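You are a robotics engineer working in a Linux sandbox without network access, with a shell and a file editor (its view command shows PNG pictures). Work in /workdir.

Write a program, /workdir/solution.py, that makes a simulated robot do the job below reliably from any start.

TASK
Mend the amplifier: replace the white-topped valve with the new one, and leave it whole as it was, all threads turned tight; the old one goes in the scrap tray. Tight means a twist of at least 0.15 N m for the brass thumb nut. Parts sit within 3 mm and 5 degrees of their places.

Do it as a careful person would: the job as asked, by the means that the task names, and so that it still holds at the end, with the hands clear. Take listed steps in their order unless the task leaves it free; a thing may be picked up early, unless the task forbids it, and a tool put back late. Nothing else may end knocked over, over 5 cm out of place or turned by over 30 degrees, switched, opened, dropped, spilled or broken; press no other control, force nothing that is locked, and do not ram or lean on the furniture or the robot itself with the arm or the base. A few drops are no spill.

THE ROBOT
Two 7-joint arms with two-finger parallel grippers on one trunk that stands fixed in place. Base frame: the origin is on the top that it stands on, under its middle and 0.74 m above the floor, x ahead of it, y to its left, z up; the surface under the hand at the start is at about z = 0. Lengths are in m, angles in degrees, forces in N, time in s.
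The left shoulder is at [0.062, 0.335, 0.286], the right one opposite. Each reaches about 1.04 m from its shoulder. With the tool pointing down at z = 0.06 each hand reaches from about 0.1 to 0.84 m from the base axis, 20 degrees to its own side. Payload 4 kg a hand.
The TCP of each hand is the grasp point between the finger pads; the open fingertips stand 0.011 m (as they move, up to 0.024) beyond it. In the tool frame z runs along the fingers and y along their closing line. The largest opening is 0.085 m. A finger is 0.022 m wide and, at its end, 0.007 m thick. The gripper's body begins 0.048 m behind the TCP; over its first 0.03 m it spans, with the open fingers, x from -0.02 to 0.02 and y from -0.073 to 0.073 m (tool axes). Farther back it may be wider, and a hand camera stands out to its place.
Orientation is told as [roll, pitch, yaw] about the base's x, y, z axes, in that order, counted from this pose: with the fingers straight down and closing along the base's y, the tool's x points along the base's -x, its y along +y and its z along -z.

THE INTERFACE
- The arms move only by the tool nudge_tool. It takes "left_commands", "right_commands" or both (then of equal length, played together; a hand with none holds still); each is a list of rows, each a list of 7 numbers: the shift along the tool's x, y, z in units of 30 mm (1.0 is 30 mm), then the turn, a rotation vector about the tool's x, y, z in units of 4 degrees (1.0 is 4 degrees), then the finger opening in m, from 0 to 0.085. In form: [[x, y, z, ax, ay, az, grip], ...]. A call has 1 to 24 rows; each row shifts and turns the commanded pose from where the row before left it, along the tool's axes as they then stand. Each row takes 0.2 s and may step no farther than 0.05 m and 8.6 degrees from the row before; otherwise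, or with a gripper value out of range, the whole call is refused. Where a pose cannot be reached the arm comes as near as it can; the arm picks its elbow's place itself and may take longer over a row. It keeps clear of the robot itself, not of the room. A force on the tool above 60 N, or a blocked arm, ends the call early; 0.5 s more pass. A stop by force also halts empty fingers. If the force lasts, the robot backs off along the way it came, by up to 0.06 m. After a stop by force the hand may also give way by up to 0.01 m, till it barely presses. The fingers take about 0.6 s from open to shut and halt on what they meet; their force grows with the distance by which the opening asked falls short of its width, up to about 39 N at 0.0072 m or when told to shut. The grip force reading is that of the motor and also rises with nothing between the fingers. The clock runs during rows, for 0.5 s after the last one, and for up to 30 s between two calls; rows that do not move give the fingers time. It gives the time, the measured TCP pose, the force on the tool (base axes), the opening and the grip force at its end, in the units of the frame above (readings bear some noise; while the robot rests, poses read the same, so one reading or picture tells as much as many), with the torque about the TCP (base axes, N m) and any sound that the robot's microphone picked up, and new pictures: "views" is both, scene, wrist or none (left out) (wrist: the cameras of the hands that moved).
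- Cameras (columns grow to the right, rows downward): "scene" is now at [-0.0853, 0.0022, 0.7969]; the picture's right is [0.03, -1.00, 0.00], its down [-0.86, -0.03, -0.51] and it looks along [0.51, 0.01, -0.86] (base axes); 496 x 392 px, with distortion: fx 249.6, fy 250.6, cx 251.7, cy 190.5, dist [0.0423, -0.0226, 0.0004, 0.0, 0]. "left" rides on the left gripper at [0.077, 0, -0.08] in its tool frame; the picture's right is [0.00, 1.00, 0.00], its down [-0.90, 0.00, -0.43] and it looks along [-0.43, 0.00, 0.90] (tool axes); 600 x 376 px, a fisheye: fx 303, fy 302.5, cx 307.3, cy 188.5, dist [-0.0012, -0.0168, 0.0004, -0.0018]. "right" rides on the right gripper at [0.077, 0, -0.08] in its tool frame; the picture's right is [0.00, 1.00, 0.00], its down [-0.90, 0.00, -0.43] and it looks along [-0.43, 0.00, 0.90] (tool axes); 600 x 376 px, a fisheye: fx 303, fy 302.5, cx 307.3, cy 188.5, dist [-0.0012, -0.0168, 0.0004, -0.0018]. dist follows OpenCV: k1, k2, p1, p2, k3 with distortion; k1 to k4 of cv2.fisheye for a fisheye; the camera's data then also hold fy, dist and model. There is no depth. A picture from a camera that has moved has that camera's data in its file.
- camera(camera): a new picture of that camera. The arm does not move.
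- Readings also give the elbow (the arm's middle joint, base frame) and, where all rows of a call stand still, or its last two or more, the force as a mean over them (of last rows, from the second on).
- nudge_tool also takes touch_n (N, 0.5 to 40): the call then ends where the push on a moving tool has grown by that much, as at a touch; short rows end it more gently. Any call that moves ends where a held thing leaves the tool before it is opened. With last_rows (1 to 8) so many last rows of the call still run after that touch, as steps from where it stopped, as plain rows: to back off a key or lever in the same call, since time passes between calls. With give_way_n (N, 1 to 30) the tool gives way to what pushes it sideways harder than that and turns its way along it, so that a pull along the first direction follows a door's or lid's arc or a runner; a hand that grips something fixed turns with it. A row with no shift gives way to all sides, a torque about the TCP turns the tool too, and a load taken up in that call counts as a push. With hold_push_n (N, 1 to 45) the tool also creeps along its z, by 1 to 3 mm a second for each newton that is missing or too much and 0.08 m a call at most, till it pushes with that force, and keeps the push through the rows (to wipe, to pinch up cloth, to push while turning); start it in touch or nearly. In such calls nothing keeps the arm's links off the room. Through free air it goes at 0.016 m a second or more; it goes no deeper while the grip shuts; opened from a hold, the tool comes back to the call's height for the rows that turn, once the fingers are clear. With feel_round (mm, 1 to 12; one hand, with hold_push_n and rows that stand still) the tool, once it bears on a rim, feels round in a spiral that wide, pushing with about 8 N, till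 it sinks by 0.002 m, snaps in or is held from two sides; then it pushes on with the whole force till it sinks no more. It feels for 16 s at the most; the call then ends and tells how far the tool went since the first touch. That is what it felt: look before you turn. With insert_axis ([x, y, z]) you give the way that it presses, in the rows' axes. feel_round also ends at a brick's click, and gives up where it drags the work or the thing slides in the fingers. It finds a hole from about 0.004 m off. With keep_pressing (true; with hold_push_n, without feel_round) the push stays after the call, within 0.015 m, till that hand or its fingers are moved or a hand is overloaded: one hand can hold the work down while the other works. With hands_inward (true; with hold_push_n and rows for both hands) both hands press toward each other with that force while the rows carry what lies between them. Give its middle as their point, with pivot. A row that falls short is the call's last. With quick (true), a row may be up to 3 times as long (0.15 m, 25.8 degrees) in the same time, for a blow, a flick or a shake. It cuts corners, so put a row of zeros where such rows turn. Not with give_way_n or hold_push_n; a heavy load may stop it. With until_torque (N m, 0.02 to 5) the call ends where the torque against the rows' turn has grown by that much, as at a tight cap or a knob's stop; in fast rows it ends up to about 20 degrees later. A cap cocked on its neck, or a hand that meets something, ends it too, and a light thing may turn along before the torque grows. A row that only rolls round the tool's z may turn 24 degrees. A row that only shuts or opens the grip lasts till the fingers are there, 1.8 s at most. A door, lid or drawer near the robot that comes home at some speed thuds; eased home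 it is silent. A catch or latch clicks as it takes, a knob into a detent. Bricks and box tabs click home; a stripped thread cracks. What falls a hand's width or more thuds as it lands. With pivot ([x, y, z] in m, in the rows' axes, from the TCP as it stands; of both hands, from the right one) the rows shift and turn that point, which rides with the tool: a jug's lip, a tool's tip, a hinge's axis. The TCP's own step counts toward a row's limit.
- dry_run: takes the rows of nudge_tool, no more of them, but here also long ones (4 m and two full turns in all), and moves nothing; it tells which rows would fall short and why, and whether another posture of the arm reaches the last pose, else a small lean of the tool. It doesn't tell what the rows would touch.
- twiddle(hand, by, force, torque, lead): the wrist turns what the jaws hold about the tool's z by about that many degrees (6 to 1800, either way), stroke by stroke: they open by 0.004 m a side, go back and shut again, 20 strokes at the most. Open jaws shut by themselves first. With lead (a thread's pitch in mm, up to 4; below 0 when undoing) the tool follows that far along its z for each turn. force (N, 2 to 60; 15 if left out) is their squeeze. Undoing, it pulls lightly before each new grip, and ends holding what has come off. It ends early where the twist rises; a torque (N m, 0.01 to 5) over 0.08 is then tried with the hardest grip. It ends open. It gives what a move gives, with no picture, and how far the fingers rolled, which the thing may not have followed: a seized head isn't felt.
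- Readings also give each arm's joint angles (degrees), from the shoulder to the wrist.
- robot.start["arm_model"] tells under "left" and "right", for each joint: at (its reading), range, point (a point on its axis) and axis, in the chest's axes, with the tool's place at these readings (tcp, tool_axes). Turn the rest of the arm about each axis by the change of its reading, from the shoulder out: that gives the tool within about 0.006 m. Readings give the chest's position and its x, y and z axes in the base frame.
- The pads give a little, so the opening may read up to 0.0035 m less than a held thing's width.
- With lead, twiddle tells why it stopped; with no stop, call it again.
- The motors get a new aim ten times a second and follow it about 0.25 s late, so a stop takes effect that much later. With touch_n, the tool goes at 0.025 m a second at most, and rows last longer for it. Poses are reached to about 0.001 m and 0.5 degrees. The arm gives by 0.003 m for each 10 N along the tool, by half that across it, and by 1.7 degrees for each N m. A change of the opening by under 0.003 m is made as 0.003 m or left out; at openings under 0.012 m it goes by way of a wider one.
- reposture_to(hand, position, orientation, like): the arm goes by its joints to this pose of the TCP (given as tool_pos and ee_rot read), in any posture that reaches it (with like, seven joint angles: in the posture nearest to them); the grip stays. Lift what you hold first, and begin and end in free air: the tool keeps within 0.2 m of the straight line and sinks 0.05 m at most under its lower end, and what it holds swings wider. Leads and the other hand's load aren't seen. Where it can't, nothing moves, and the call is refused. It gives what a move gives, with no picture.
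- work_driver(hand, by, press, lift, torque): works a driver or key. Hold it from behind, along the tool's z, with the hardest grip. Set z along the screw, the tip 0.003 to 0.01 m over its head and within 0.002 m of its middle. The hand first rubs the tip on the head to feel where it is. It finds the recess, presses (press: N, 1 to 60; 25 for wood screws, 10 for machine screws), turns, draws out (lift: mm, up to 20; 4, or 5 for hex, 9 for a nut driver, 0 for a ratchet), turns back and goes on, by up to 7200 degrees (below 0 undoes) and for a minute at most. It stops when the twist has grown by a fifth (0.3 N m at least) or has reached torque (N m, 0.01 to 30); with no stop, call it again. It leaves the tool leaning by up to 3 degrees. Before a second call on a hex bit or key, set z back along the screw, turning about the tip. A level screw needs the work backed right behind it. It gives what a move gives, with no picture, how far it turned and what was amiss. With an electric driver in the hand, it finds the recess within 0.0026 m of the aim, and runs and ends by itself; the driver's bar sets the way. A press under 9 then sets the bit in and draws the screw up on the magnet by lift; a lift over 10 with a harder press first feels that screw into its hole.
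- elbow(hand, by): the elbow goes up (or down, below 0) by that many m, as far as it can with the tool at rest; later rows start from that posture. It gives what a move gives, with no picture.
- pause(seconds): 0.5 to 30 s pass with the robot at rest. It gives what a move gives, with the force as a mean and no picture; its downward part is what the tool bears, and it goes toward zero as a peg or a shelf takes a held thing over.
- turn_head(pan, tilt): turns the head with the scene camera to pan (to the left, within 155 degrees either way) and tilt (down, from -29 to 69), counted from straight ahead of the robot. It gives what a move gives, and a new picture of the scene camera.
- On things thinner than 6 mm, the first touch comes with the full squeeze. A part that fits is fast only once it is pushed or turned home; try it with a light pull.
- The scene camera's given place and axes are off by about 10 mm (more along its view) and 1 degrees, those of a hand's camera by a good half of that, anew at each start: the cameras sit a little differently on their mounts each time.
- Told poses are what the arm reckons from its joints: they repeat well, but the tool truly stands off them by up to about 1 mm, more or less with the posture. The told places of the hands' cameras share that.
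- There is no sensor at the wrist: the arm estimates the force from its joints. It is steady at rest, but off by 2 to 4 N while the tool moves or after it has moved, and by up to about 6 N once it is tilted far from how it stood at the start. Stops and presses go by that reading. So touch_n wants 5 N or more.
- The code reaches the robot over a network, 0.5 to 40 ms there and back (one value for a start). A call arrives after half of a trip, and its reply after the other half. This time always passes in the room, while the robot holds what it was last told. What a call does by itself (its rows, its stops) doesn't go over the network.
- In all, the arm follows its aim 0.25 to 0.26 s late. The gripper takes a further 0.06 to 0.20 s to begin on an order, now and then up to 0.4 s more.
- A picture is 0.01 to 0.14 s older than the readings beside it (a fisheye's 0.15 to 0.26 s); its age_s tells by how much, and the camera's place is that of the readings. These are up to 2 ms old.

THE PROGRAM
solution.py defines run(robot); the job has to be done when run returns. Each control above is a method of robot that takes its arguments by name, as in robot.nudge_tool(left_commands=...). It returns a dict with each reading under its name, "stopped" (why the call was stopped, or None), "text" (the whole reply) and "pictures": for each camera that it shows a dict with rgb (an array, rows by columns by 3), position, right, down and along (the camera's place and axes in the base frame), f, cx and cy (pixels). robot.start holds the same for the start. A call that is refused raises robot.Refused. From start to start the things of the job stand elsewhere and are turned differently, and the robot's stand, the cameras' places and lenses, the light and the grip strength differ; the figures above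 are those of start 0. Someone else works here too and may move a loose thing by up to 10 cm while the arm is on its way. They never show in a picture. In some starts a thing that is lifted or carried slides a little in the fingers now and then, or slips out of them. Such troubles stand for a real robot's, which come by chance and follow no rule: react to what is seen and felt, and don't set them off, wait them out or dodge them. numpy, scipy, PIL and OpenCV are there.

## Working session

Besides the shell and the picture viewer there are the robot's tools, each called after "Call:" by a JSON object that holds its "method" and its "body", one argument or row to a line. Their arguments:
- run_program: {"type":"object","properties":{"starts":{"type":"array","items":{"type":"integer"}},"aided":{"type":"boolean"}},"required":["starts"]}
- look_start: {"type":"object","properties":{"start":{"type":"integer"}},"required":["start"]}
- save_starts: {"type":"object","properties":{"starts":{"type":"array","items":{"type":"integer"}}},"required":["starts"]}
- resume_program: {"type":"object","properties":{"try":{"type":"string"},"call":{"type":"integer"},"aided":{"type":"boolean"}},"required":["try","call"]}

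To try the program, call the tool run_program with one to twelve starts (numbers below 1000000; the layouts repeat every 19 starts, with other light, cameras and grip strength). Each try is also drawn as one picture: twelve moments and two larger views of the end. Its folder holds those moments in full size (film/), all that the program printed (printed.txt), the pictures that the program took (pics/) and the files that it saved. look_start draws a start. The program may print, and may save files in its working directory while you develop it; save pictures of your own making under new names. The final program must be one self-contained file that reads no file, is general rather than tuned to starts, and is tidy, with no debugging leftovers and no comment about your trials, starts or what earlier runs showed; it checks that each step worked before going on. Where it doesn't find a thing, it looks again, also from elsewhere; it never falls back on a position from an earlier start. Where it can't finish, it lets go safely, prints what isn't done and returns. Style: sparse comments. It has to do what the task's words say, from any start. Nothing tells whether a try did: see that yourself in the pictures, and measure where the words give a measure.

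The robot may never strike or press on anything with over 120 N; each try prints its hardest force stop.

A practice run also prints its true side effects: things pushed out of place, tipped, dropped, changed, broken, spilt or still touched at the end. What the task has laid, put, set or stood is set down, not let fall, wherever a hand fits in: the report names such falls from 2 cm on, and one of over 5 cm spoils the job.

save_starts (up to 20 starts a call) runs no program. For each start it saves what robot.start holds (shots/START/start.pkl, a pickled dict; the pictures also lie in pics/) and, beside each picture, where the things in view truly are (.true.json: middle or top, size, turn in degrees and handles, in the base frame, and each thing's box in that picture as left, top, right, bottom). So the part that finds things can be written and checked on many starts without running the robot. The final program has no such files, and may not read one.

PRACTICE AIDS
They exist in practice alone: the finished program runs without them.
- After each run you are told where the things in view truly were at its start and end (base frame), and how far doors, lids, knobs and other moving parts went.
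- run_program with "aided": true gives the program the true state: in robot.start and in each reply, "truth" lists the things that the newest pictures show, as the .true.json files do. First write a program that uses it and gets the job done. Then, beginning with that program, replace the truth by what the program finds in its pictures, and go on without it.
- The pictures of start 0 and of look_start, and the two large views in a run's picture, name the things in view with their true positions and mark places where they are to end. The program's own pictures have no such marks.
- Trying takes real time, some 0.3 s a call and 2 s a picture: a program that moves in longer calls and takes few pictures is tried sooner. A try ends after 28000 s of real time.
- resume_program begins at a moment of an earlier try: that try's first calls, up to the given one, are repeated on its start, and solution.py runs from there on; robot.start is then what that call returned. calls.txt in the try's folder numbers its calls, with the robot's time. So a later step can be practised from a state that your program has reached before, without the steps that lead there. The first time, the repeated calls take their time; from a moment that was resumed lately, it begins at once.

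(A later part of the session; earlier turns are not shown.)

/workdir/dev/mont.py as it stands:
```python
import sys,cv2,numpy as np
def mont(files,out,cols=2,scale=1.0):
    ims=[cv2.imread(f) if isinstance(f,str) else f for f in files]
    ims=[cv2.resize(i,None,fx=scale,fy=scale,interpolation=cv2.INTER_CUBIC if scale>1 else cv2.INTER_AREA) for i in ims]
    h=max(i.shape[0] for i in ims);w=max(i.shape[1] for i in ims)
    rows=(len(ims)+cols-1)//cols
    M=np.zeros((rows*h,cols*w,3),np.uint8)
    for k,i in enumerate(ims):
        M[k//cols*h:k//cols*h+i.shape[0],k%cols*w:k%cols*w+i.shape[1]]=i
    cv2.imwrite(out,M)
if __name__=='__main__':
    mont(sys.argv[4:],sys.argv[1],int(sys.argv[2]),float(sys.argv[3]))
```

```bash
cd /workdir; sed -n 1,420p dev/job.py
```

```text
# ---------------------------------------------------------------- the job

HAND = np.vstack([lattice(part, 0.015) for part in (
    PALM, box((-0.04, 0.04), (-0.04, 0.04), (-0.078, -0.35)), box((0.04, 0.1), (-0.025, 0.025), (-0.062, -0.2)))])
BASE_GRIP, GLASS_GRIP, GRIP_DEPTH = 0.024, 0.0664, 0.013
NUT_GRIP, CAGE_GRIP = 0.0265, 0.0815
NUT_OPENING, CAGE_OPENING, VALVE_OPENING, PASSING_OPENING = 0.038, 0.068, 0.044, 0.056
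STROKE = 264
MEETING = np.array([0.33, 0.0, 0.25])
ATTEMPTS = 4


def hand_points(*gaps):
    return np.vstack([lattice(part, 0.006) for gap in gaps for part in finger_boxes(gap)] + [HAND])


def clearance(points, things):
    return min(thing.distance(points).min() for thing in things)


def base_grasp(valve):
    """The hand's pose on the base of a valve whose x axis points at the hand, the camera on the side of the pins."""
    R = axes(-valve.R[:, 0], -valve.R[:, 2])
    return valve.at([0, 0, BASE_GRIP]) - GRIP_DEPTH * R[:, 2], R


def laid_valve(middle, way):
    return new_valve(middle - VALVE_MIDDLE * way, axes(way, UP))


def by_top(load):
    return load.thing.R[2, 2] < -0.9


def by_base(load):
    return load.width == BASE_WIDTH and load.thing.R[0, 2] < 0


class Job:
    def __init__(self, robot):
        self.link = Link(robot)
        self.left, self.right = self.link.arms
        self.board = self.amp = self.socket = self.cage_grip = None
        self.loose = {}
        self.nut_out = 0.0
        self.tried_socket = False

    def other(self, arm):
        return self.right if arm is self.left else self.left

    def use(self, arm):
        self.other(arm).park()
        return arm

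    @property
    def holder(self):
        return next((arm for arm in self.link.arms if arm.load), None)

    def fixtures(self):
        """The robot's own posts, the block on the board and the leaflet behind it."""
        return self.link.posts + [
            Thing([], self.board.at([-0.064, -0.2, 0]), self.board.R, bulk=[box((-0.022, 0.022), (-0.022, 0.022), (0, 0.025))]),
            Thing([], self.board.at([0.145, 0, 0]), self.board.R @ rot(Y, 25), bulk=[box((0, 0.02), (-0.26, 0.26), (0, 0.3))])]

    def supports(self):
        """The board, the amplifier and, unless it stands aside, the cage on it."""
        return [self.board, self.amp] + [self.seated_cage()] * ('cage' not in self.loose)

    def obstacles(self, but=None):
        return self.fixtures() + self.supports()[1:] + [thing for name, thing in self.loose.items() if name != but]

    # ---- looking

    def survey(self):
        picture = self.link.state['pictures'].get('scene')
        for pan in (0, 30, -30, None):
            self.board = picture and spot_board(View(picture, Camera()))
            if self.board or pan is None:
                break
            picture = self.link.call('turn_head', pan=pan, tilt=62)['pictures']['scene']
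        require(self.board, 'the parts board was not found')
        for arm in self.link.arms:
            if not arm.parked:
                side = np.sign(arm.chain.shoulder[1])
                arm.move(np.array([min(arm.p[0], 0.3), side * max(side * arm.p[1], 0.15), 0.34]), within=0.02)
        views = self.calibrate(self.use(self.right)) + self.calibrate(self.use(self.left))
        for name, end in itertools.product(('tray', 'new valve'), (0.24, -0.24)):
            place = self.board.at([-0.06, end, 0])
            found = name not in self.loose and self.spot(name, sorted(views, key=lambda view: apart(view.t, place))[:4], place)
            if found:
                self.loose[name] = found

    def calibrate(self, arm):
        """Finds how the hand's camera really sits by fitting the board, the chassis and the nut from all round."""
        arm.camera.mount = np.zeros(6)
        centre, views, poses = self.amp or self.board, [], []
        for wrist, y, z in ((0, 0, 0.28), (135, 0, 0.22), (45, 0.12, 0.26), (45, -0.12, 0.26), (-45, 0, 0.22),
                            (-135, -0.12, 0.26), (-135, 0.12, 0.26)):
            p = centre.at([0 if self.amp else -0.02, y, z])
            arm.cross(p, arm.upright(p, wrist), within=0.02)
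            views.append(arm.picture())
            poses.append((arm.p, arm.R, arm.gap))
        fit(views, [self.board], (30, 20, 10, 5), arm.camera)
        balance(arm.camera, views, self.board)
        guesses = [spot_amplifier(view, centre.p, centre.yaw) for view in views]
        options = [guess for guess in guesses + [self.amp] if guess]
        for option in options:
            fit(views, [option], (20, 12, 6, 3))
        self.amp = best_borne_out(views, options, centre.p, 0.15)
        require(self.amp, 'the amplifier was not found')
        fit(views, [self.board, self.amp], (10, 5), arm.camera)
        balance(arm.camera, views, self.board)
        nut = new_nut(self.amp.at([0, 0, CAGE_TOP]))
        support = fit(views, [self.board, self.amp, nut], camera=arm.camera)
        note('calibrate', list(support.values()), self.amp.p, self.amp.yaw, nut.p, arm.camera.mount)
        require(support[BOARD] > 120 and support[CHASSIS] > 120 and support[NUT] > 30, 'the camera could not be checked')
        for view, pose in zip(views, poses):
            view.hide_hand(*pose)
        return views

    def look_round(self, arm, place, z=0.21, wrists=(90, -90)):
        """Views of the place from above, by default from two opposite sides."""
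        p = np.r_[place[:2], max(z, 0.245) if arm.load else z]
        out = (p - arm.chain.shoulder) * [1, 1, 0]
        p = self.link.away(p + unit(out) * (np.clip(np.linalg.norm(out), 0.27, 0.62) - np.linalg.norm(out)))
        views = []
        for wrist in sorted(wrists, key=lambda wrist: abs(wrist - arm.q[6])):
            arm.cross(p, arm.upright(p, wrist), p[2], within=0.02)
            views.append(arm.look())
        return views

    def sight_amplifier(self, arm):
        """Fits the amplifier anew, and follows it if it has been moved."""
        for _ in range(4):
            before = self.amp
            views = self.look_round(arm, before.p)
            guesses = [before, spot_amplifier(views[-1], before.p, before.yaw)]
            found = best_borne_out(views, fits_round(views, guesses, 0.006), before.middle, 0.15)
            self.amp = found or before
            if found and apart(found.p, before.p) < 0.015:
                fit(views, [found], (3, 2.5))
                note('amp', self.amp.p, self.amp.yaw, np.array([round(borne_out([view], self.amp), 2) for view in views]))
                return views
        raise Trouble('the amplifier was not found')

    def spot(self, name, views, near):
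        """The loose thing as these views show it near that place, or None."""
        known = self.loose.get(name)
        if name == 'nut':
            others = self.fixtures() + [thing for other, thing in self.loose.items() if other != name]
            return spot_nut([view.without(others) for view in views], near, self.supports())
        views = [view.without(self.obstacles(name)) for view in views]
        if name == 'tray':
            guesses = [spot_tray(view, near) for view in views] + [known]
            return best_borne_out(views, fits_round(views, guesses, 0.01), near, 0.35)
        if name == 'cage':
            guesses = [spot_cage(view, near, self.board) for view in views] + [known and known.p[2] < 0.015 and known]
            return best_borne_out(views, fits_round(views, guesses, 0.012), near, 0.4)
        valve = spot_valve(views, near, self.board)
        if valve:
            note('top level', name, top_level(views, valve))
        return valve

    def search(self, arm, name):
        """Finds a loose thing from above, where it was last or else anywhere round the board."""
        known = self.loose.get(name)
        ring = ((-0.06, -0.2), (-0.06, 0.2), (-0.14, 0), (0.07, -0.2), (0.07, 0.2), (-0.02, -0.36), (-0.02, 0.36), (0, 0))
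        places = [self.board.at([x, y, 0]) for x, y in ring]
        if known:
            places = sorted(places + [known.middle], key=lambda place: apart(place, known.middle))
        for place in places:
            for _ in range(3):
                found = self.spot(name, self.look_round(arm, place), place)
                if found is None:
                    break
                self.loose[name] = found
                if apart(found.middle, place) < CLOSE:
                    note('found', name, found.middle, found.yaw, heading(found.R[:, 2]), known and np.r_[known.middle, known.yaw])
                    return found
                place = found.middle
        raise Trouble(f'the {name} was not found')

    def free_spot(self, arm, size, tool_z, ends):
        """The place on the bare board with most room for something of this size."""
        footprint = lattice(box((-size[0] / 2, size[0] / 2), (-size[1] / 2, size[1] / 2), (0,)), 0.012) @ self.board.R.T
        for end in ends:
            centre = self.board.at([0.05, end * 0.2, BOARD_TOP])
            grid, colours, shown = self.look_round(arm, centre + 0.025 * X, 0.24, (0,))[0].plan(centre, 0.2, 0.004)
            bare = cv2.medianBlur(((is_board(colours) > 0.5) & shown).astype(np.uint8), 5)
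            room = cv2.distanceTransform(bare, cv2.DIST_L2, 3) * 0.004
            options = []
            for p in grid[20:-20:2, 20:-20:2].reshape(-1, 3):
                cells = np.round((p + footprint - grid[0, 0]) / 0.004).astype(int)
                options.append((room[cells[:, 0], cells[:, 1]].min(), tuple(p)))
            for margin, p in sorted(options, reverse=True):
                p, at = np.array(p), np.r_[p[:2], tool_z]
                if margin > 0.008 and arm.ease(at, arm.rolled(at, DOWN, 0)) > 0 and self.amp.distance(at[None]) > 0.06:
                    return p
        raise Trouble('no room was found on the board')

    # ---- picking up and setting down

    def reach_for(self, arm, p, R, opening, clear, name):
        """Brings the open hand from that far back down onto its grasp, feeling its way."""
        arm.open(opening)
        arm.cross(p - clear * R[:, 2], R, within=0.001)
        require(not arm.feel(p, 0.005), f'the fingers met something beside the {name}')

    def pick_up(self, arm, name, grasp, width, opening):
        """Takes an upright thing that stands aside; where it still stands as it was set down, that place is the truer."""
        left_at, thing = self.loose.get(name), self.search(arm, name)
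        if left_at and np.linalg.norm(thing.p - left_at.p) < 0.002 and abs(wrap(thing.yaw - left_at.yaw, 180)) < 2:
            thing = self.loose[name] = left_at
        self.reach_for(arm, *grasp(thing), opening, 0.04, name)
        require(still_there(arm.look(), thing), f'the {name} is not where it was')
        arm.take(name, thing, width)
        del self.loose[name]

    def touch_down(self, arm, p, R, z=0.21):
        arm.cross(p + 0.045 * UP, R, z)
        if not arm.feel(p + 0.006 * UP, 0.005):
            arm.feel(p - 0.015 * UP, 0.0015)
        require(abs(arm.p[2] - p[2]) < 0.014, f'something is in the way of the {arm.load.name}')

    def set_down(self, arm, place, p, R, opening, z=0.21):
        self.touch_down(arm, p, R, z)
        place.p[:2] += (arm.p - p)[:2]
        self.loose[arm.load.name] = place
        arm.open(opening)
        arm.back_off(0.06)

    def lying_place(self, arm, middle, way):
        """How to lay the held valve there, whichever way round is easier on the arm and clearer of other things."""
        points, obstacles = hand_points(VALVE_OPENING), self.obstacles('tray')

        def merit(place):
            p, R = arm.placing(place)
            return min(arm.ease(p, R), clearance(p + points @ R.T, obstacles) / 0.01)

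        place = max((laid_valve(middle, sign * way) for sign in (1, -1)), key=merit)
        note('lying place', merit(place), place.middle)
        require(arm.ease(*arm.placing(place)) > 0, f'the place for the {arm.load.name} is out of reach')
        return place

    def put_aside(self, arm, spot=None):
        """Sets what the hand holds down on the bare board."""
        name = arm.load.name
        if name == 'nut':
            spot = self.nut_spot(arm) if spot is None else spot
            self.set_down(arm, new_nut(spot), spot + NUT_GRIP * UP, arm.rolled(spot + NUT_GRIP * UP, DOWN, 0), NUT_OPENING)
        elif name == 'cage':
            place = new_cage(self.cage_spot(arm) if spot is None else spot, self.board.yaw)
            self.set_down(arm, place, place.at([0, 0, CAGE_GRIP]), place.R @ self.cage_grip, CAGE_OPENING, 0.255)
        else:
            arm = self.hold_level()
            spot = self.free_spot(arm, (0.06, 0.095), 0.04, (-1, 1))
            place = self.lying_place(arm, spot + BASE_WIDTH / 2 * UP, self.board.R[:, 1])
            self.set_down(arm, place, *arm.placing(place), BASE_WIDTH + 0.008, 0.24)

    # ---- the nut

    def nut_on_stud(self, views):
        nut = new_nut(self.amp.at([0, 0, CAGE_TOP + NUT_PITCH * min(self.nut_out, NUT_TURNS)]))
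        support = fit(views, [nut])[NUT]
        note('nut', nut.p, support, borne_out(views, nut))
        return nut if borne_out(views, nut) > 0.4 and apart(nut.p, self.amp.p) < 0.004 else None

    def stud_grasp(self, arm, roll):
        p = self.amp.at([0, 0, CAGE_TOP + NUT_GRIP + NUT_PITCH * min(self.nut_out, NUT_TURNS)])
        return p, arm.rolled(p, DOWN, roll * arm.chain.roll_sign)

    def take_nut(self, arm):
        def grasp(nut):
            p, points = nut.at([0, 0, NUT_GRIP]), hand_points(NUT_OPENING)
            turns = [arm.rolled(p, DOWN, wrist) for wrist in (0, 30, -30, 60, -60, 90, -90, 120, -120)]
            return p, max(turns, key=lambda R: min(clearance(p + points @ R.T, self.obstacles('nut')), 0.01))

        nut = self.nut_on_stud(self.sight_amplifier(arm))
        if nut:
            self.loose.pop('nut', None)
            self.unscrew(arm, nut)
        else:
            self.pick_up(arm, 'nut', grasp, NUT_WIDTH, NUT_OPENING)

    def unscrew(self, arm, nut):
        self.amp.p[:2] = nut.p[:2]
        self.reach_for(arm, *self.stud_grasp(arm, STROKE / 2), NUT_OPENING, 0.035, 'nut')
        for _ in range(14):
            arm.arrive(*self.stud_grasp(arm, STROKE / 2), 0.0012)
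            arm.take('nut', nut, NUT_WIDTH)
            last = self.nut_out + STROKE / 360 > NUT_TURNS
            if last:
                arm.line(arm.aim_p + 0.001 * UP)
            self.stroke(arm, -STROKE)
            if last and not arm.feel(arm.aim_p + 0.008 * UP, 0.001):
                self.nut_out = NUT_TURNS
                arm.back_off(0.02, 0.006)
                return
            arm.open(NUT_OPENING)
            arm.spin(STROKE)
        raise Trouble('the nut did not come off')

    def stroke(self, arm, deg, **options):
        before = arm.q[6]
        stopped = arm.spin(deg, 0 if 'hold_push_n' in options else NUT_PITCH * deg / 360, **options)
        self.nut_out -= (arm.q[6] - before) * arm.chain.roll_sign / 360
        return stopped

    def nut_spot(self, arm):
        return self.free_spot(arm, (0.05, 0.05), 0.035, (-1, 1))

    def remove_nut(self):
        arm = self.use(self.left)
        spot = self.nut_spot(arm)
        if not arm.load:
            self.take_nut(arm)
        self.put_aside(arm, spot)

    def start_nut(self, arm):
        self.sight_amplifier(arm)
        p, R = self.stud_grasp(arm, -STROKE / 2)
        arm.travel(p + 0.035 * UP, R)
        arm.move(p + 0.018 * UP, R, step=0.01, within=0.0006)
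        arm.feel(p - 0.005 * UP, 0.0015, 6)
        if arm.p[2] > p[2] + 0.007:
            arm.wait(2, hold_push_n=6, feel_round=4)
        require(-0.003 < arm.p[2] - p[2] < 0.007, 'the nut does not go onto the stud')
        self.stroke(arm, STROKE, hold_push_n=4)
        arm.open(NUT_OPENING)

    def refit_nut(self):
        arm = self.use(self.left)
        if arm.load:
            self.put_aside(arm)
        if self.nut_out < NUT_TURNS - 0.1 and self.nut_on_stud(self.sight_amplifier(arm)):
            self.reach_for(arm, *self.stud_grasp(arm, STROKE / 2), NUT_OPENING, 0.035, 'nut')
        else:
            self.take_nut(arm)
            self.nut_out = NUT_TURNS
            self.start_nut(arm)
        while self.nut_out > 0.5 + STROKE / 360:
            arm.spin((-STROKE / 2 - arm.q[6] * arm.chain.roll_sign))
            arm.arrive(*self.stud_grasp(arm, -STROKE / 2), 0.0012)
            arm.shut(NUT_WIDTH)
            stopped = self.stroke(arm, STROKE, until_torque=0.15)
            arm.open(NUT_OPENING)
            if stopped:
                break
        arm.spin(-arm.q[6] * arm.chain.roll_sign)
        arm.arrive(*self.stud_grasp(arm, 0), 0.0012)
        for _ in range(6):
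            reply = self.link.call('twiddle', hand=arm.side, by=540, force=30, torque=0.28, lead=1000 * NUT_PITCH)
            arm.sync()
            arm.grip = arm.gap
            self.nut_out -= abs(reply['fingers rolled']) / 360
            if 'rose' in (reply['stopped'] or '') and abs(reply['fingers rolled']) < 15:
                break
        else:
            raise Trouble('the nut did not come tight')
        note('nut out', self.nut_out)
        self.nut_out = 0.0
        arm.open(NUT_OPENING)
        arm.back_off(0.04)

    # ---- the cage

    def across(self, arm):
        """The upright hand, in the amplifier's frame, that closes from front to back and is easier on the wrist."""
        p = self.amp.at([0, 0, CAGE_TOP])
        return min((rot(UP, yaw) @ DOWN for yaw in (90, -90)), key=lambda R: abs(arm.chain.posture(p, self.amp.R @ R)[0][6]))

    def seated_cage(self):
        return new_cage(self.amp.at([0, 0, CHASSIS_TOP]), self.amp.yaw)

    def cage_on_amplifier(self, views):
        cage = self.seated_cage()
        gaps = see_through(views, cage.at(lattice(box((-0.022, 0.022), (-0.056, 0.056), (CAGE_HEIGHT,)), 0.003)))
        note('cage gaps', gaps)
        if gaps > 0.4:
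            return None
        cage.free = [0, 1, 2, 5]
        fit(views, [cage], (12, 8, 4, 2.5))
        note('cage', cage.p, cage.yaw, borne_out(views, cage))
        return cage

    def seated(self, cage):
        return cage and np.linalg.norm(cage.p - self.amp.at([0, 0, CHASSIS_TOP])) < 0.005

    def take_cage(self, arm):
        def grasp(cage):
            return cage.at([0, 0, CAGE_GRIP]), rot(UP, wrap(cage.yaw - self.amp.yaw, 180)) @ self.amp.R @ self.cage_grip

        cage = self.cage_on_amplifier(self.sight_amplifier(arm))
        if cage:
            if self.seated(cage):
                cage = self.seated_cage()
            self.reach_for(arm, *grasp(cage), CAGE_OPENING, 0.05, 'cage')
            arm.take('cage', cage, CAGE_WIDTH)
            self.loose.pop('cage', None)
        else:
            self.pick_up(arm, 'cage', grasp, CAGE_WIDTH, CAGE_OPENING)
        arm.back_off(0.02, 0.005)
        arm.back_off(0.09, 0.012)

    def cage_spot(self, arm):
        return self.free_spot(arm, (CAGE_WIDTH, 0.118), 0.09, (1, -1))

    def remove_cage(self):
        arm = self.use(self.left)
        self.cage_grip = self.across(arm)
        spot = self.cage_spot(arm)
        if not arm.load:
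            self.take_cage(arm)
        self.put_aside(arm, spot)

    def refit_cage(self):
        arm = self.use(self.left)
        if arm.load:
```

```bash
cd /workdir; sed -n 420,740p dev/job.py
```

```text
        if arm.load:
            self.put_aside(arm)
        self.take_cage(arm)
        p, R = self.amp.at([0, 0, CHASSIS_TOP + CAGE_GRIP]), self.amp.R @ self.cage_grip
        arm.cross(p + 0.11 * UP, R, 0.255, within=0.001)
        view = arm.look()
        note('amp still', borne_out([view], self.amp))
        require(borne_out([view], self.amp) > 0.1, 'the amplifier is not where it was')
        require(not arm.feel(p + 0.025 * UP, 0.005), 'the cage does not go over the valves')
        arm.arrive(p + 0.025 * UP, R, 0.0006)
        arm.feel(p - 0.006 * UP)
        if arm.p[2] > p[2] + 0.003:
            arm.wait(2, hold_push_n=10, feel_round=4)
            arm.feel(np.r_[arm.p[:2], p[2] - 0.006])
        require(arm.p[2] < p[2] + 0.01, 'the cage does not sit down')
        arm.open(CAGE_OPENING)
        arm.back_off(0.06)
        require(self.seated(self.cage_on_amplifier(self.sight_amplifier(arm))), 'the cage is not in its place')

    # ---- passing a valve between the hands

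    def meeting(self, top):
        """The valve where the hands pass it, its x axis toward the hand that has its base."""
        toward_top = np.sign(top.chain.shoulder[1]) * Y
        R = axes(UP + 0.36 * toward_top, -toward_top)
        return new_valve(MEETING - BASE_GRIP * R[:, 2], R)

    def glass_grasp(self, top, wrist):
        valve = self.meeting(top)
        p = valve.at([0, 0, GLASS_GRIP])
        return p, top.rolled(p, axes(-valve.R[:, 2], X), wrist)

    def inspect(self, top):
        """Shows the valve in the top hand to the other hand's camera from four sides; tells if its key was seen."""
        viewer, held = self.other(top), top.load.thing
        side = 1 if top.q[6] > 0 else -1
        top.cross(*self.glass_grasp(top, 135 * side), 0.26)
        p, R = base_grasp(self.meeting(top))
        viewer.open(PASSING_OPENING)
        viewer.cross(p - 0.05 * R[:, 2], R, min(0.26, viewer.aim_p[2]))
        camera, views = Camera(viewer.camera.gain, np.repeat([0.0007, 0.004], 3)), []
        for wrist in side * np.array([135, 45, -45, -135]):
            if views:
                top.travel(*self.glass_grasp(top, wrist))
            views.append(viewer.look().seen_from(top.p, top.R, camera))
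        held.solids, held.free = [RAISED_BASE, SPIGOT], [0, 1, 2, 3, 4]
        support = fit(views, [held], (20, 12, 6, 3, 2.5), camera)
        key = line_angle(views, held, KEY_STRIPE, 45)
        note('held', held.p, held.R[:, 2], held.yaw, key, list(support.values()), top.carried.middle)
        require(support[RAISED_BASE] > 60, 'the valve in the hand was not seen well')
        if key is not None:
            held.R = held.R @ rot(UP, key)
        return key is not None

    def pass_down(self, top):
        receiver, valve = self.other(top), top.carried
        valve = new_valve(valve.p, axes(valve.R[:, 2], self.meeting(top).R[:, 0]))
        p, R = base_grasp(valve)
        receiver.move(p - 0.04 * R[:, 2], R, within=0.001)
        require(not receiver.feel(p, 0.005), 'the hands met')
        receiver.take(top.load.name, valve, BASE_WIDTH)
        top.open(PASSING_OPENING)
        top.back_off(0.015)

    def pass_up(self, giver, turn):
        """The top hand takes the valve by its glass, with its x axis as near to turn's as the valve allows."""
        top, valve = self.other(giver), giver.carried
        p, R = valve.at([0, 0, GLASS_GRIP]), axes(-valve.R[:, 2], turn[:, 0])
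        top.travel(p + (top.aim_p - p) @ R[:, 2] * R[:, 2], R, 0.001)
        require(not top.feel(p, 0.005), 'the hands met')
        top.take(giver.load.name, valve, GLASS_WIDTH)
        giver.open(PASSING_OPENING)
        giver.back_off(0.05)

    def hold_level(self):
        """Passes a valve that hangs by its top to the other hand; returns the hand that holds it from the side."""
        top = self.holder
        if by_top(top.load):
            self.inspect(top)
            self.pass_down(top)
            top.back_off(0.045)
        return self.use(self.holder)

    def lying_grasp(self, name, valve, arms):
        """The best way for one of the arms to take the lying valve: by its base, ready to be passed on, or else anyhow."""
        points, obstacles = hand_points(BASE_WIDTH, VALVE_OPENING), self.obstacles(name)
        for along, way in ((BASE_GRIP, -1), (BASE_GRIP, 1), (0.053, -1), (0.053, 1)):
            straight = axes(-axes(valve.R[:, 2], UP)[:, 0], way * valve.R[:, 2])
            pitches = range(-30, 19 if (along, way) == (BASE_GRIP, -1) else 31, 6)
            options = []
            for roll, pitch, depth in itertools.product(range(-30, 31, 6), pitches, (0.013, 0.016, 0.019)):
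                R = straight @ rot(X, roll) @ rot(Y, pitch)
                p = valve.at(along * UP) - depth * R[:, 2]
                hand = p + points @ R.T
                if (hand[:, 2] < floor_under(hand, self.board)).any():
                    continue
                low = hand[:, 2] < p[2] + 0.025
                room = min(clearance(hand[low], obstacles) / 0.004, clearance(hand[~low], obstacles) / 0.012, 1)
                for arm in arms if room > 0 else ():
                    ease = min(arm.ease(p, R), arm.ease(p - 0.04 * R[:, 2], R))
                    if ease > 0:
                        options.append(((abs(roll) + 0.7 * abs(pitch)) / 30 + 100 * depth - 3 * room - 2 * ease, arm, p, R))
            if options:
                note('grasp', along, way, len(options), min(option[0] for option in options))
                return *min(options, key=lambda option: option[0])[1:], BASE_WIDTH if along == BASE_GRIP else GLASS_WIDTH
        raise Trouble(f'no way was found to take the {name}')

    def take_lying_valve(self, name):
        valve = self.search(self.use(self.right if self.left.parked else self.left), name)
        arm, p, R, _ = self.lying_grasp(name, valve, self.link.arms)
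        self.use(arm).open(VALVE_OPENING)
        arm.cross(p - 0.07 * R[:, 2], arm.leaned(p - 0.07 * R[:, 2], R), within=0.01)
        before, valve = valve, self.spot(name, [arm.look()], valve.middle)
        require(valve, f'the {name} is not where it was')
        self.loose[name] = valve
        note('valve', valve.middle, heading(valve.R[:, 2]))
        require(apart(valve.p, before.p) < 0.03, f'the {name} is not where it was')
        arm, p, R, width = self.lying_grasp(name, valve, [arm])
        require(angle_between(R, arm.R) < 60, f'the {name} is not as it was')
        arm.move(p - 0.04 * R[:, 2], R, within=0.001)
        require(not arm.feel(p, 0.004), f'the fingers met something beside the {name}')
        arm.take(name, new_valve(valve.p, axes(valve.R[:, 2], -R[:, 2])), width)
        del self.loose[name]
        arm.back_off(0.04, 0.012)

    # ---- the valves

    def seat(self, socket):
        return new_valve(self.amp.at(socket + VALVE_SEAT * UP), self.amp.R @ rot(UP, 180))

    def stands(self, views, socket):
        """Whether a valve stands in the socket: it then hides the red chassis behind it."""
        behind = see_through(views, self.seat(socket).at(lathe((0.06, 0.008), (0.07, 0.008))))
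        note('red behind', behind)
        return behind < 0.3

    def take_valve(self, name, views):
        """Draws it from the socket if the left hand's views show it there, or else picks it up where it lies."""
        if not views or not self.stands(views, self.socket):
            return self.take_lying_valve(name)
        arm, valve = self.left, self.seat(self.socket)
        self.reach_for(arm, valve.at([0, 0, GLASS_GRIP]), self.amp.R @ self.across(arm), VALVE_OPENING, 0.07, name)
        arm.take(name, valve, GLASS_WIDTH)
        self.loose.pop(name, None)
        arm.back_off(0.02, 0.003)
        arm.back_off(0.11)

    def take_old_valve(self):
        views = self.sight_amplifier(self.use(self.left))
        if self.socket is None:
            sockets = sorted((side * SOCKET_SPACING / 2 * Y for side in (1, -1)), key=lambda s: top_level(views, self.seat(s)))
            plain, white = (top_level(views, self.seat(socket)) for socket in sockets)
            note('domes', plain, white, sockets[1])
            require(white > 1.5 * plain, 'neither valve has a white top')
            self.socket = sockets[1]
        self.take_valve('old valve', views)

    def scrap_old_valve(self):
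        if 'old valve' in self.loose:
            arm = self.use(self.right if self.left.parked else self.left)
            tray = self.search(arm, 'tray')
            if holds_valve(arm.look(), tray):
                del self.loose['old valve']
                return
        if not self.holder:
            self.take_old_valve()
        arm = self.hold_level()
        tray = self.search(arm, 'tray')
        place = self.lying_place(arm, tray.at([0, 0, TRAY_FLOOR + BASE_WIDTH / 2]), tray.R[:, 1])
        self.touch_down(arm, *arm.placing(place), 0.24)
        require(still_there(arm.look(), tray), 'the tray is not where it was')
        self.loose['old valve'] = arm.carried
        arm.open(BASE_WIDTH + 0.008)
        arm.back_off(0.08)
        require(holds_valve(arm.look(), tray), 'the old valve does not lie in the tray')
        del self.loose['old valve']

    def present(self, giver):
        top = self.other(giver)
        giver.cross(*giver.placing(self.meeting(top)), 0.24)
        p, R = self.glass_grasp(top, 135)
        top.open(PASSING_OPENING)
        top.cross(p - 0.05 * R[:, 2], R, 0.3)
        self.pass_up(giver, R)

    def line_up_key(self, top):
        """Takes the valve anew till its key will face the socket's with the fingers clear of the stud."""
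        wanted = heading(self.across(top).T @ -X)
        for _ in range(5):
            off = wrap(top.load.thing.yaw - wanted) if self.inspect(top) else 50
            note('off', off)
            if abs(off) < 25:
                self.other(top).back_off(0.07, 0.03)
                return
            p, R = self.glass_grasp(top, -off / 2 * top.chain.roll_sign)
            top.travel(p, R)
            self.pass_down(top)
            self.pass_up(self.other(top), R @ rot(UP, off))
        raise Trouble('the key of the new valve could not be lined up')

    def insert(self, arm):
        self.sight_amplifier(arm)
        p, R = arm.placing(self.seat(self.socket))
        arm.cross(p + 0.115 * UP, R, within=0.001)
        self.tried_socket = True
        require(not arm.feel(p + 0.025 * UP, 0.005), 'the new valve met something above the socket')
        arm.arrive(p + 0.025 * UP, R, 0.0006)
        snaps = self.link.snaps
        arm.feel(p - 0.004 * UP, 0.0015, 6)
        if arm.p[2] > p[2] + 0.0085:
            arm.wait(2, hold_push_n=8, feel_round=4)
        require(arm.p[2] < p[2] + 0.0085, 'the pins do not go into the socket')
        for force in (25, 32):
            if self.link.snaps == snaps or force == 25:
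                arm.wait(10, hold_push_n=force)
        require(self.link.snaps > snaps, 'the new valve does not snap home')
        arm.open(VALVE_OPENING)
        arm.back_off(0.07)

    def key_error(self, arm):
        """By how much the seated valve's stripe misses the mark of its socket, as seen from the front."""
        valve = self.seat(self.socket)
        p = valve.at([0.06, 0, 0.17 - VALVE_SEAT])
        arm.cross(p, arm.leaned(p, self.amp.R @ DOWN), 0.2, within=0.01)
        views = [arm.look()]
        stripe, mark = line_angle(views, valve, KEY_STRIPE, 25), line_angle(views, valve, SOCKET_MARK, 25)
        note('key error', stripe, mark)
        require(stripe is not None and abs(stripe) < 25, 'the stripe of the new valve is not at the front')
        return stripe - (1.18 * mark if mark is not None and abs(mark) < 10 else 0)

    def square_new_valve(self):
        """The socket leaves the key some play: the valve is turned within it till the marks are in line."""
        arm = self.use(self.right if self.left.parked else self.left)
        for _ in range(3):
            error = self.key_error(arm)
            if abs(error) < 2.5:
                return
            p, R = self.seat(self.socket).at([0, 0, GLASS_GRIP]), self.amp.R @ self.across(arm)
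            self.reach_for(arm, p, rot(UP, error / 2) @ R, VALVE_OPENING, 0.05, 'new valve')
            arm.shut(GLASS_WIDTH)
            arm.line(p, rot(UP, -error / 2) @ R)
            arm.wait(6, hold_push_n=20)
            arm.open(VALVE_OPENING)
            arm.back_off(0.07)
        raise Trouble('the new valve does not stay in line with its mark')

    def fit_new_valve(self):
        if not self.holder:
            self.take_valve('new valve', self.tried_socket and self.sight_amplifier(self.use(self.left)))
        if not by_top(self.holder.load) and not by_base(self.holder.load):
            self.put_aside(self.holder)
            self.take_lying_valve('new valve')
        if by_base(self.holder.load):
            self.present(self.holder)
        require(by_top(self.holder.load), 'the new valve could not be taken by its base')
        self.line_up_key(self.holder)
        self.insert(self.use(self.holder))

    # ---- getting out of trouble

    def recover(self):
        """Frees both hands from whatever they are at, keeping hold of what comes along."""
        for arm in self.link.arms:
            arm.sync()
            if arm.load and not arm.holding:
                self.loose[arm.load.name], arm.load = arm.carried, None
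        for arm in sorted(self.link.arms, key=lambda arm: arm.holding):
            if arm.parked or arm.holding and not arm.feel(arm.aim_p - 0.03 * arm.aim_R[:, 2], 0.003, 12):
                continue
            if arm.grip == 0 and arm.gap > 0.005:
                arm.open(min(arm.gap + 0.012, WIDE))
            arm.line(arm.aim_p - 0.05 * arm.aim_R[:, 2], step=0.015)
            arm.open(max(arm.grip, VALVE_OPENING))

    def attempt(self, step):
        for tried in range(ATTEMPTS):
            try:
                if tried:
                    self.recover()
                step()
                return True
            except Trouble as trouble:
                print(f'{step.__name__}: {trouble}')
                note('TROUBLE', trouble)
        return False

    def let_go(self):
        self.recover()
        if self.holder:
            self.put_aside(self.holder)
        for arm in self.link.arms:
            arm.park()

    def lower_and_let_go(self):
        self.recover()
        arm = self.holder
        if arm:
            arm.feel(np.r_[arm.p[:2], 0], 0.005)
            arm.open(arm.gap + 0.012)
            arm.back_off(0.06)

    def finish(self):
        views = self.sight_amplifier(self.use(self.left))
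        require(self.nut_on_stud(views) and self.seated(self.cage_on_amplifier(views)), 'the amplifier is not whole')
        self.left.rise(0.3)


def run(robot):
    job = Job(robot)
    steps = [job.survey, job.remove_nut, job.remove_cage, job.scrap_old_valve, job.fit_new_valve, job.square_new_valve,
             job.refit_cage, job.refit_nut, job.finish]
    while steps and job.attempt(steps[0]):
        steps.pop(0)
    if steps:
        if not job.attempt(job.let_go):
            job.attempt(job.lower_and_let_go)
        print('Not done:', ', '.join(step.__name__.replace('_', ' ') for step in steps))
    else:
        print('Done.')
```

```bash
cd /workdir; cat dev/wrap.py; echo ------; cat dev/rp.py; echo ------; cat dev/t24.py; echo -----; cat dev/build.sh dev/mk.sh dev/lg.sh; echo ----; cat dev/e17.py dev/e18.py; cat /tmp/ed.py; ls dev/snaps; ls runs | tail -30
```

```text
# ======== dev wrapper
import pickle as _pk, sys as _sys, os as _os, time as _time, traceback as _tb
np.set_printoptions(precision=4, suppress=True, linewidth=200)
_log = open('log.txt', 'w', buffering=1)
def note(*a): print(*a, file=_log)
_F = lambda v, k=1, d=1: '[' + ','.join(f'{x * k:.{d}f}' for x in v) + ']'
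class _Rec:
    def __init__(s, robot, replay=None, upto=0):
        s.robot, s.Refused, s.n, s.seen = robot, robot.Refused, 0, {}
        s.tape = []
        if replay:
            with open(replay, 'rb') as f:
                try:
                    while len(s.tape) <= upto: s.tape.append(_pk.load(f))
                except EOFError: pass
        s.start = s.tape[0] if s.tape else robot.start
        s.out = open('tape.pkl', 'wb'); _pk.dump(s.start, s.out)
        s.truth(s.start)
    def truth(s, r):
        for t in r.get('truth') or []:
            if 'centre' not in t or 'leaflet' in t['name']: continue
            name = t['name']
            if name == 'valve' and 'good' in s.seen and np.linalg.norm(np.subtract(t['centre'], s.seen['good'][0])) < 0.012: name = 'good'
            elif name == 'valve' and 'good' not in s.seen and t['centre'][2] > 0.08: name = 'good'
            v = (t['centre'], t['yaw'], t['tilt'])
            if s.seen.get(name) != v: note('        T', name, _F(v[0], 1000, 0), v[1], v[2])
            s.seen[name] = v
    def __getattr__(s, name):
        def call(**kw):
            if name != 'dry_run': s.n += 1
            if s.n < len(s.tape) and name != 'dry_run':
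                old, _, r = s.tape[s.n]
                if old != name: raise SystemExit(f'replay: call {s.n} is {name}, tape has {old}')
            else:
                r = getattr(s.robot, name)(**kw)
            if name == 'dry_run': return r
            _pk.dump((name, kw, r), s.out); s.out.flush()
            side = kw.get('hand') or kw.get('camera') or ('left' if 'left_commands' in kw else 'right')
            f = _sys._getframe(1); path = []
            while f:
                if f.f_code.co_name not in ('call', 'follow', 'line', 'run', '_run', '<module>', '<lambda>', 'attempt') and f.f_code.co_filename == call.__code__.co_filename: path.append(f.f_code.co_name)
                f = f.f_back
            opts = {k: (_F(v, 1, 0) if k == 'like' else v) for k, v in kw.items() if 'commands' not in k and k not in ('hand', 'camera', 'position', 'orientation')}
            rows = len(kw.get(side + '_commands', []))
            line = f'{s.n} {r.get("clock", "")} {".".join(path[::-1][-4:])} {side[0].upper()}{rows or ""} {opts or ""}'
            if name != 'camera' and side + '_tool_pos' in r:
                g = lambda k: r[side + '_' + k]
                extra = [x for x in r['text'].split('\n') if not x.startswith(('left_', 'right_', 'chest', 'head', 'clock', 'hardest')) and 'joints allow' not in x]
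                line += f' {_F(g("tool_pos"), 1000)} {_F(g("ee_rot"))} F{_F(g("ft_force"))} g{g("finger_gap") * 1000:.1f} q{_F(g("joint angles"), 1, 0)} ' + ' | '.join(extra)
            note(line); s.truth(r)
            return r
        return call
_run = run
def run(robot):
    rec = _Rec(robot, *globals().get('REPLAY', ()))
    try: globals().get('experiment', _run)(rec)
    except Exception:
        note(_tb.format_exc()); print(_tb.format_exc()[-300:])
    note('cpu', _time.process_time())
def restored(robot, name):
    d = _pk.load(open(f'/workdir/dev/snaps/{name}.pkl', 'rb')); job = Job(robot)
    def thing(kind, pose):
        t = {'nut': lambda: new_nut(pose[0]), 'cage': lambda: new_cage(pose[0], 0), 'tray': lambda: new_tray(pose[0], 0), 'board': lambda: new_board(pose[0], 0),
             'amp': lambda: new_amplifier(pose[0], 0)}.get(kind, lambda: new_valve(*pose))()
        t.p, t.R = pose[0].copy(), pose[1].copy()
        return t
    job.board, job.amp = thing('board', d['board']), thing('amp', d['amp'])
    job.__dict__.update(d['plain']); job.loose = {k: thing(k, v) for k, v in d['loose'].items()}
    for arm, (mount, gain, load) in zip(job.link.arms, d['arms']):
        arm.camera.mount, arm.camera.gain, arm.grip = mount, gain, 0.0 if load else round(arm.gap, 3)
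        arm.load = load and Load(load[0], thing(load[0], load[1]), load[2])
    return job
def next_case():
    q = open('/workdir/dev/cases.txt').read().split('\n'); open('/workdir/dev/cases.txt', 'w').write('\n'.join(q[1:]))
    print('case', q[0]); return eval(q[0])
------
# replay helpers: the job object of a run as it stood at a call, using that run's own solution
exec(open('/workdir/dev/off.py').read())
import os,glob
note=lambda *a:None
def job_at(run,n):
    src=open(f'/workdir/runs/{run}/solution.py').read() if os.path.exists(f'/workdir/runs/{run}/solution.py') else open(f'/workdir/dev/hist/{run[:3]}.py').read()
    g={'note':lambda *a:None,'print':lambda *a:None}; exec(src.split('# ======== dev wrapper')[0],g)
    old=g['Job'](Fake(run,n))
    try:
        for st in ['survey','remove_nut','remove_cage','scrap_old_valve','fit_new_valve','square_new_valve','refit_cage','refit_nut','finish']:
            if hasattr(old,st): old.attempt(getattr(old,st))
    except End: pass
    j=Job(Fake(run,n)); j.link.state=old.link.state
    j.board=new_board(old.board.p,old.board.yaw); j.amp=new_amplifier(old.amp.p,old.amp.yaw)
    for k in ('socket','cage_grip','nut_out'): setattr(j,k,getattr(old,k))
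    def conv(name,t):
        new={'nut':lambda:new_nut(t.p),'cage':lambda:new_cage(t.p,0),'tray':lambda:new_tray(t.p,0)}.get(name,lambda:new_valve(t.p,t.R))()
        new.p,new.R=t.p,t.R
        return new
    j.loose={k:conv(k,t) for k,t in old.loose.items()}
    for a,b in zip(j.link.arms,old.link.arms):
        a.camera.mount,a.camera.gain=b.camera.mount,b.camera.gain
        if b.load: a.load=Load(b.load.name,conv(b.load.name,b.load.thing),b.load.width)
    return j
def look_at(run,n,j=None):
    t=tape(run); j=j or job_at(run,n-1); arm=getattr(j,t[n][1]['camera']); j.link.state=state_at(t,n)
    v=view_at(t,n,j)
    return j,(v.without([arm.carried]) if arm.load else v)
def grid(ims,c):
    while len(ims)%c: ims.append(ims[0]*0)
    cv2.imwrite('/workdir/v/a.png',np.vstack([np.hstack(ims[i:i+c]) for i in range(0,len(ims),c)]))
def snapjob(name):
    d=pickle.load(open(f'/workdir/dev/snaps/{name}.pkl','rb')); j=Job(Fake(name.rsplit('_',1)[0],1))
    j.board=new_board(d['board'][0],0); j.board.R=d['board'][1]; j.amp=new_amplifier(d['amp'][0],0); j.amp.R=d['amp'][1]
    for a,(m,g,_) in zip(j.link.arms,d['arms']): a.camera.mount,a.camera.gain=m,g
    for k,(p,R) in d['loose'].items():
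        t={'nut':lambda:new_nut(p),'cage':lambda:new_cage(p,0),'tray':lambda:new_tray(p,0)}.get(k,lambda:new_valve(p,R))(); t.p,t.R=p,R; j.loose[k]=t
    return j
def wire(im,v,thing,k,boxes,col=(0,255,0)):
    for b in boxes:
        lo,hi=b.min(0),b.max(0)
        for i in range(3):
            for s in itertools.product((0,1),repeat=2):
                a=np.zeros(3); o=[x for x in range(3) if x!=i]
                for x,ss in zip(o,s): a[x]=(lo,hi)[ss][x]
                pts=np.repeat(a[None],12,0); pts[:,i]=np.linspace(lo[i],hi[i],12)
                cv2.polylines(im,[np.round((v.project(thing.at(pts))+0.5)*k-0.5).astype(np.int32)],False,col,1)
------
exec(open('/workdir/dev/rp.py').read())
import time
j=snapjob('026_start105_105'); ims=[]
for r in range(36,48):
    run=f'{r:03d}_start105'; t=tape(run); tr=open(f'/workdir/runs/{run}/printed.txt').read().split('\n')[1]
    c=np.array(eval(tr[4:tr.index(']')+1]))
    pics=[i for i,x in enumerate(t) if i and x[0]=='camera'][2:]
    vs=[view_at(t,p,j) for p in pics]
    for pair in (vs[:2],vs[2:]):
        t0=time.time(); out=[]; note=lambda *a:out.append(a[-1])
        nut=j.spot('nut',pair,c)
        print(r,tr,'|',nut and (np.round(1000*(nut.middle-c),1),round(nut.R[2,2],2),round(heading(nut.R[:,2]))),out,round(time.time()-t0,1))
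        ims+=[cv2.resize(draw(v,[nut] if nut else [],k=3,crop=(c,40)),(200,200)) for v in pair]
grid(ims,8)
-----
#!/bin/bash
# builds the logged program and keeps a copy under the next run's number
cd /workdir; dev/mk.sh dev/see.py dev/arm.py dev/job.py "$@" dev/wrap.py
n=$(ls runs | sed 's/_.*//' | sort -n | tail -1); n=$(printf %03d $((10#$n+1)))
cp solution.py dev/hist/$n.py; python -m pyflakes solution.py 2>/dev/null; python -c "compile(open('solution.py').read(),'s','exec')" && echo built $n
#!/bin/bash
cd /workdir; cat "$@" > solution.py
#!/bin/bash
# lg.sh run [from to] : notes only, or the calls from..to
f=/workdir/runs/$1/log.txt
if [ -z "$2" ]; then awk '/^[0-9]+ /{n=$1; if ($0 ~ /heard|left the tool|above 60|blocked/) print substr($0,1,60) " ..." substr($0,length($0)-60); next} /^        T/{next} {print "[" n "] " $0}' $f | cut -c1-200
else awk -v a=$2 -v b=$3 '/^[0-9]+ /{n=$1} n>=a && n<=b' $f | sed -e 's/the force on the tool changed by as much as was.*/TOUCH/' -e 's/ q\[[^]]*\]//' | cut -c1-${4:-210}; fi
----

def experiment(robot):
    q = open('/workdir/dev/cases.txt').read().split('\n'); open('/workdir/dev/cases.txt', 'w').write('\n'.join(q[1:]))
    dx, dy, z, turn = eval(q[0]); print('case', q[0])
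    job = Job(robot); arm = job.left; arm.grip = 0.0
    arm.line(np.r_[arm.aim_p[:2], z], step=0.025)
    p0, R0, d = arm.aim_p, arm.aim_R, np.array([dx, dy, 0]); n = int(np.linalg.norm(d) / 0.014) + 1
    rows = []
    for k in range(n + 3):
        rows.append(np.r_[(R0 @ rot(UP, turn * k)).T @ d / n / 0.03, 0, 0, turn / 4, 0.0 if k < n - 1 else 0.032].tolist())
    job.link.call('nudge_tool', left_commands=rows); arm.sync(); arm.grip = 0.044
    arm.line(np.r_[arm.aim_p[:2], 0.26])
    r = job.link.call('pause', seconds=3); r = job.link.call('camera', camera='scene'); r2 = job.link.call('camera', camera='left')
    t = [t for t in r['truth'] + r2['truth'] if 'nut' in t['name']]
    if t:
        print('nut', t[0]['centre'], t[0]['yaw'], t[0]['tilt'])
        job.look_round(arm, np.array(t[0]['centre'])); job.look_round(arm, np.array(t[0]['centre']), wrists=(0, 165))

def experiment(robot):
    job = restored(robot, '026_start105_105'); job.left.load = None; job.left.grip = 0.044; job.nut_out = 6.0
    job.loose['nut'] = new_nut(job.amp.at([0, 0, 0.17]))
    job.attempt(job.refit_nut); job.attempt(job.finish)
import re
def edit(path, pairs):
    s=open(path).read()
    for a,b in pairs:
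        assert s.count(a)==1, (s.count(a), a[:80])
        s=s.replace(a,b)
    open(path,'w').write(s)
def between(path, a, b):
    s=open(path).read(); i=s.index(a); j=s.index(b,i+1)
    return s[i:j]
026_start105_105.pkl
026_start104
026_start105
026_start106
026_start107
026_start108
026_start109
026_start14
026_start15
027_start108
028_start108
029_start108
030_start105
031_start105
032_start105
033_start105
034_start105
035_start105
036_start105
037_start105
038_start105
039_start105
040_start105
041_start105
042_start105
043_start105
044_start105
045_start105
046_start105
047_start105
048_start105
```

```bash
cd /workdir; cat dev/off.py; time python dev/t24.py
```

```text
import sys,pickle,cv2,numpy as np
sys.path.insert(0,'/workdir/dev')
from mont import mont
np.set_printoptions(precision=4,suppress=True,linewidth=200)
note=print
for _f in ('see','arm','job'): exec(compile(open(f'/workdir/dev/{_f}.py').read(),_f+'.py','exec'))
def tape(run):
    out=[]
    with open(f'/workdir/runs/{run}/tape.pkl','rb') as f:
        try:
            while 1: out.append(pickle.load(f))
        except EOFError: pass
    return out
class End(BaseException): pass
class Fake:
    class Refused(Exception): pass
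    def __init__(s,run,upto=10**9):
        s.t=tape(run); s.start=s.t[0]; s.n=0; s.upto=upto
    def __getattr__(s,name):
        def call(**kw):
            s.n+=1
            if s.n>=len(s.t) or s.n>s.upto: raise End
            if s.t[s.n][0]!=name: print('mismatch',s.n,name,s.t[s.n][0]); raise End
            return s.t[s.n][2]
        return call
def state_at(t,n):
    st=dict(t[0])
    for c in t[1:n+1]: st.update(c[2])
    return st
def view_at(t,n,job,hide=True):
    side=t[n][1]['camera']; arm=getattr(job,side); keep=job.link.state
    job.link.state=state_at(t,n)
    v=View(t[n][2]['pictures'][side],arm.camera)
    if hide: v.hide_hand(arm.p,arm.R,arm.gap)
    job.link.state=keep
    return v
def draw(view,things,k=3,crop=None,reach=2.5,mask=True,gamma=0.7):
    im=np.clip(view.raw*view.camera.gain,0,255); im=(255*(im/255)**gamma).astype(np.uint8)[...,::-1].copy()
    if mask: im[view.open==0]=im[view.open==0]//2+np.uint8([0,0,60])
    im=cv2.resize(im,None,fx=k,fy=k,interpolation=cv2.INTER_CUBIC)
    P=lambda q:tuple(int(x) for x in np.round((q+0.5)*k-0.5))
    for t in things:
        for s in t.solids:
            for q in view.project(t.at(s.outline((view.t-t.p)@t.R)[0])): cv2.circle(im,P(q),1,(0,0,255),-1)
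            for q in edges(view,t,s,reach)[1]: cv2.circle(im,P(q),1,(0,255,0),-1)
    if crop is not None:
        c,r=crop; x,y=P(view.project(np.array(c))); r*=k
        im=cv2.copyMakeBorder(im,r,r,r,r,0)[max(y,0):max(y,0)+2*r,max(x,0):max(x,0)+2*r]
    return im
36 nut [0.279, 0.004, 0.152] -102.0 180 | None [array([0.42])] 1.1
36 nut [0.279, 0.004, 0.152] -102.0 180 | None [array([0.42])] 1.1
37 nut [0.281, 0.025, 0.152] 91.0 0 | (array([ 1. ,  0.2, -0.5]), np.float64(1.0), 0) [array([0.59])] 1.0
37 nut [0.281, 0.025, 0.152] 91.0 0 | None [array([0.5])] 1.0
38 nut [0.282, 0.009, 0.152] 109.0 0 | (array([ 1.6, -0.1, -0.5]), np.float64(1.0), 0) [array([0.63])] 1.1
38 nut [0.282, 0.009, 0.152] 109.0 0 | None [array([0.4])] 1.0
39 nut [0.289, -0.003, 0.152] 102.0 0 | (array([ 1.4,  0.2, -0.5]), np.float64(1.0), 0) [array([0.55])] 1.3
39 nut [0.289, -0.003, 0.152] 102.0 0 | None [array([0.45])] 1.4
40 nut [0.308, -0.094, 0.016] -89.0 180 | (array([ 0.7, -0.1, -0.5]), np.float64(1.0), 0) [array([1.])] 1.1
40 nut [0.308, -0.094, 0.016] -89.0 180 | None [array([0.43])] 0.8
41 nut [0.302, -0.046, 0.072] 79.0 0 | (array([ 0.7, -0.3, -0.5]), np.float64(1.0), 0) [array([1.])] 1.1
41 nut [0.302, -0.046, 0.072] 79.0 0 | (array([ 0.9, -0.1, -0.5]), np.float64(1.0), 0) [array([0.55])] 1.1
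42 nut [0.312, -0.066, 0.072] 66.0 0 | (array([ 0.1, -0.3, -0.5]), np.float64(1.0), 0) [array([1.01])] 1.4
42 nut [0.312, -0.066, 0.072] 66.0 0 | None [array([0.5])] 0.8
43 nut [0.326, -0.289, 0.007] -149.0 180 | (array([-0.4,  0.7,  5.6]), np.float64(0.0), 0) [array([0.61])] 1.1
43 nut [0.326, -0.289, 0.007] -149.0 180 | (array([-0.8,  1.1,  5.6]), np.float64(0.0), 119) [array([0.57])] 1.0
44 nut [0.345, -0.139, 0.016] 30.0 0 | (array([ 0.1, -0.4, -0.5]), np.float64(1.0), 0) [array([1.])] 1.4
44 nut [0.345, -0.139, 0.016] 30.0 0 | None [array([0.5])] 0.7
45 nut [0.271, 0.04, 0.156] 124.0 0 | None [array([0.5])] 1.7
45 nut [0.271, 0.04, 0.156] 124.0 0 | None [array([0.45])] 1.4
46 nut [0.302, -0.005, 0.078] 89.0 90 | None [array([0.37])] 1.1
46 nut [0.302, -0.005, 0.078] 89.0 90 | None [array([0.49])] 0.8
47 nut [0.278, -0.035, 0.072] 73.0 0 | (array([ 0.9, -0.8, -0.5]), np.float64(1.0), 0) [array([1.])] 1.4
47 nut [0.278, -0.035, 0.072] 73.0 0 | (array([ 0.7, -0.4, -0.5]), np.float64(1.0), 0) [array([0.57])] 1.3
real	0m28.131s
user	0m28.050s
sys	0m0.146s
```

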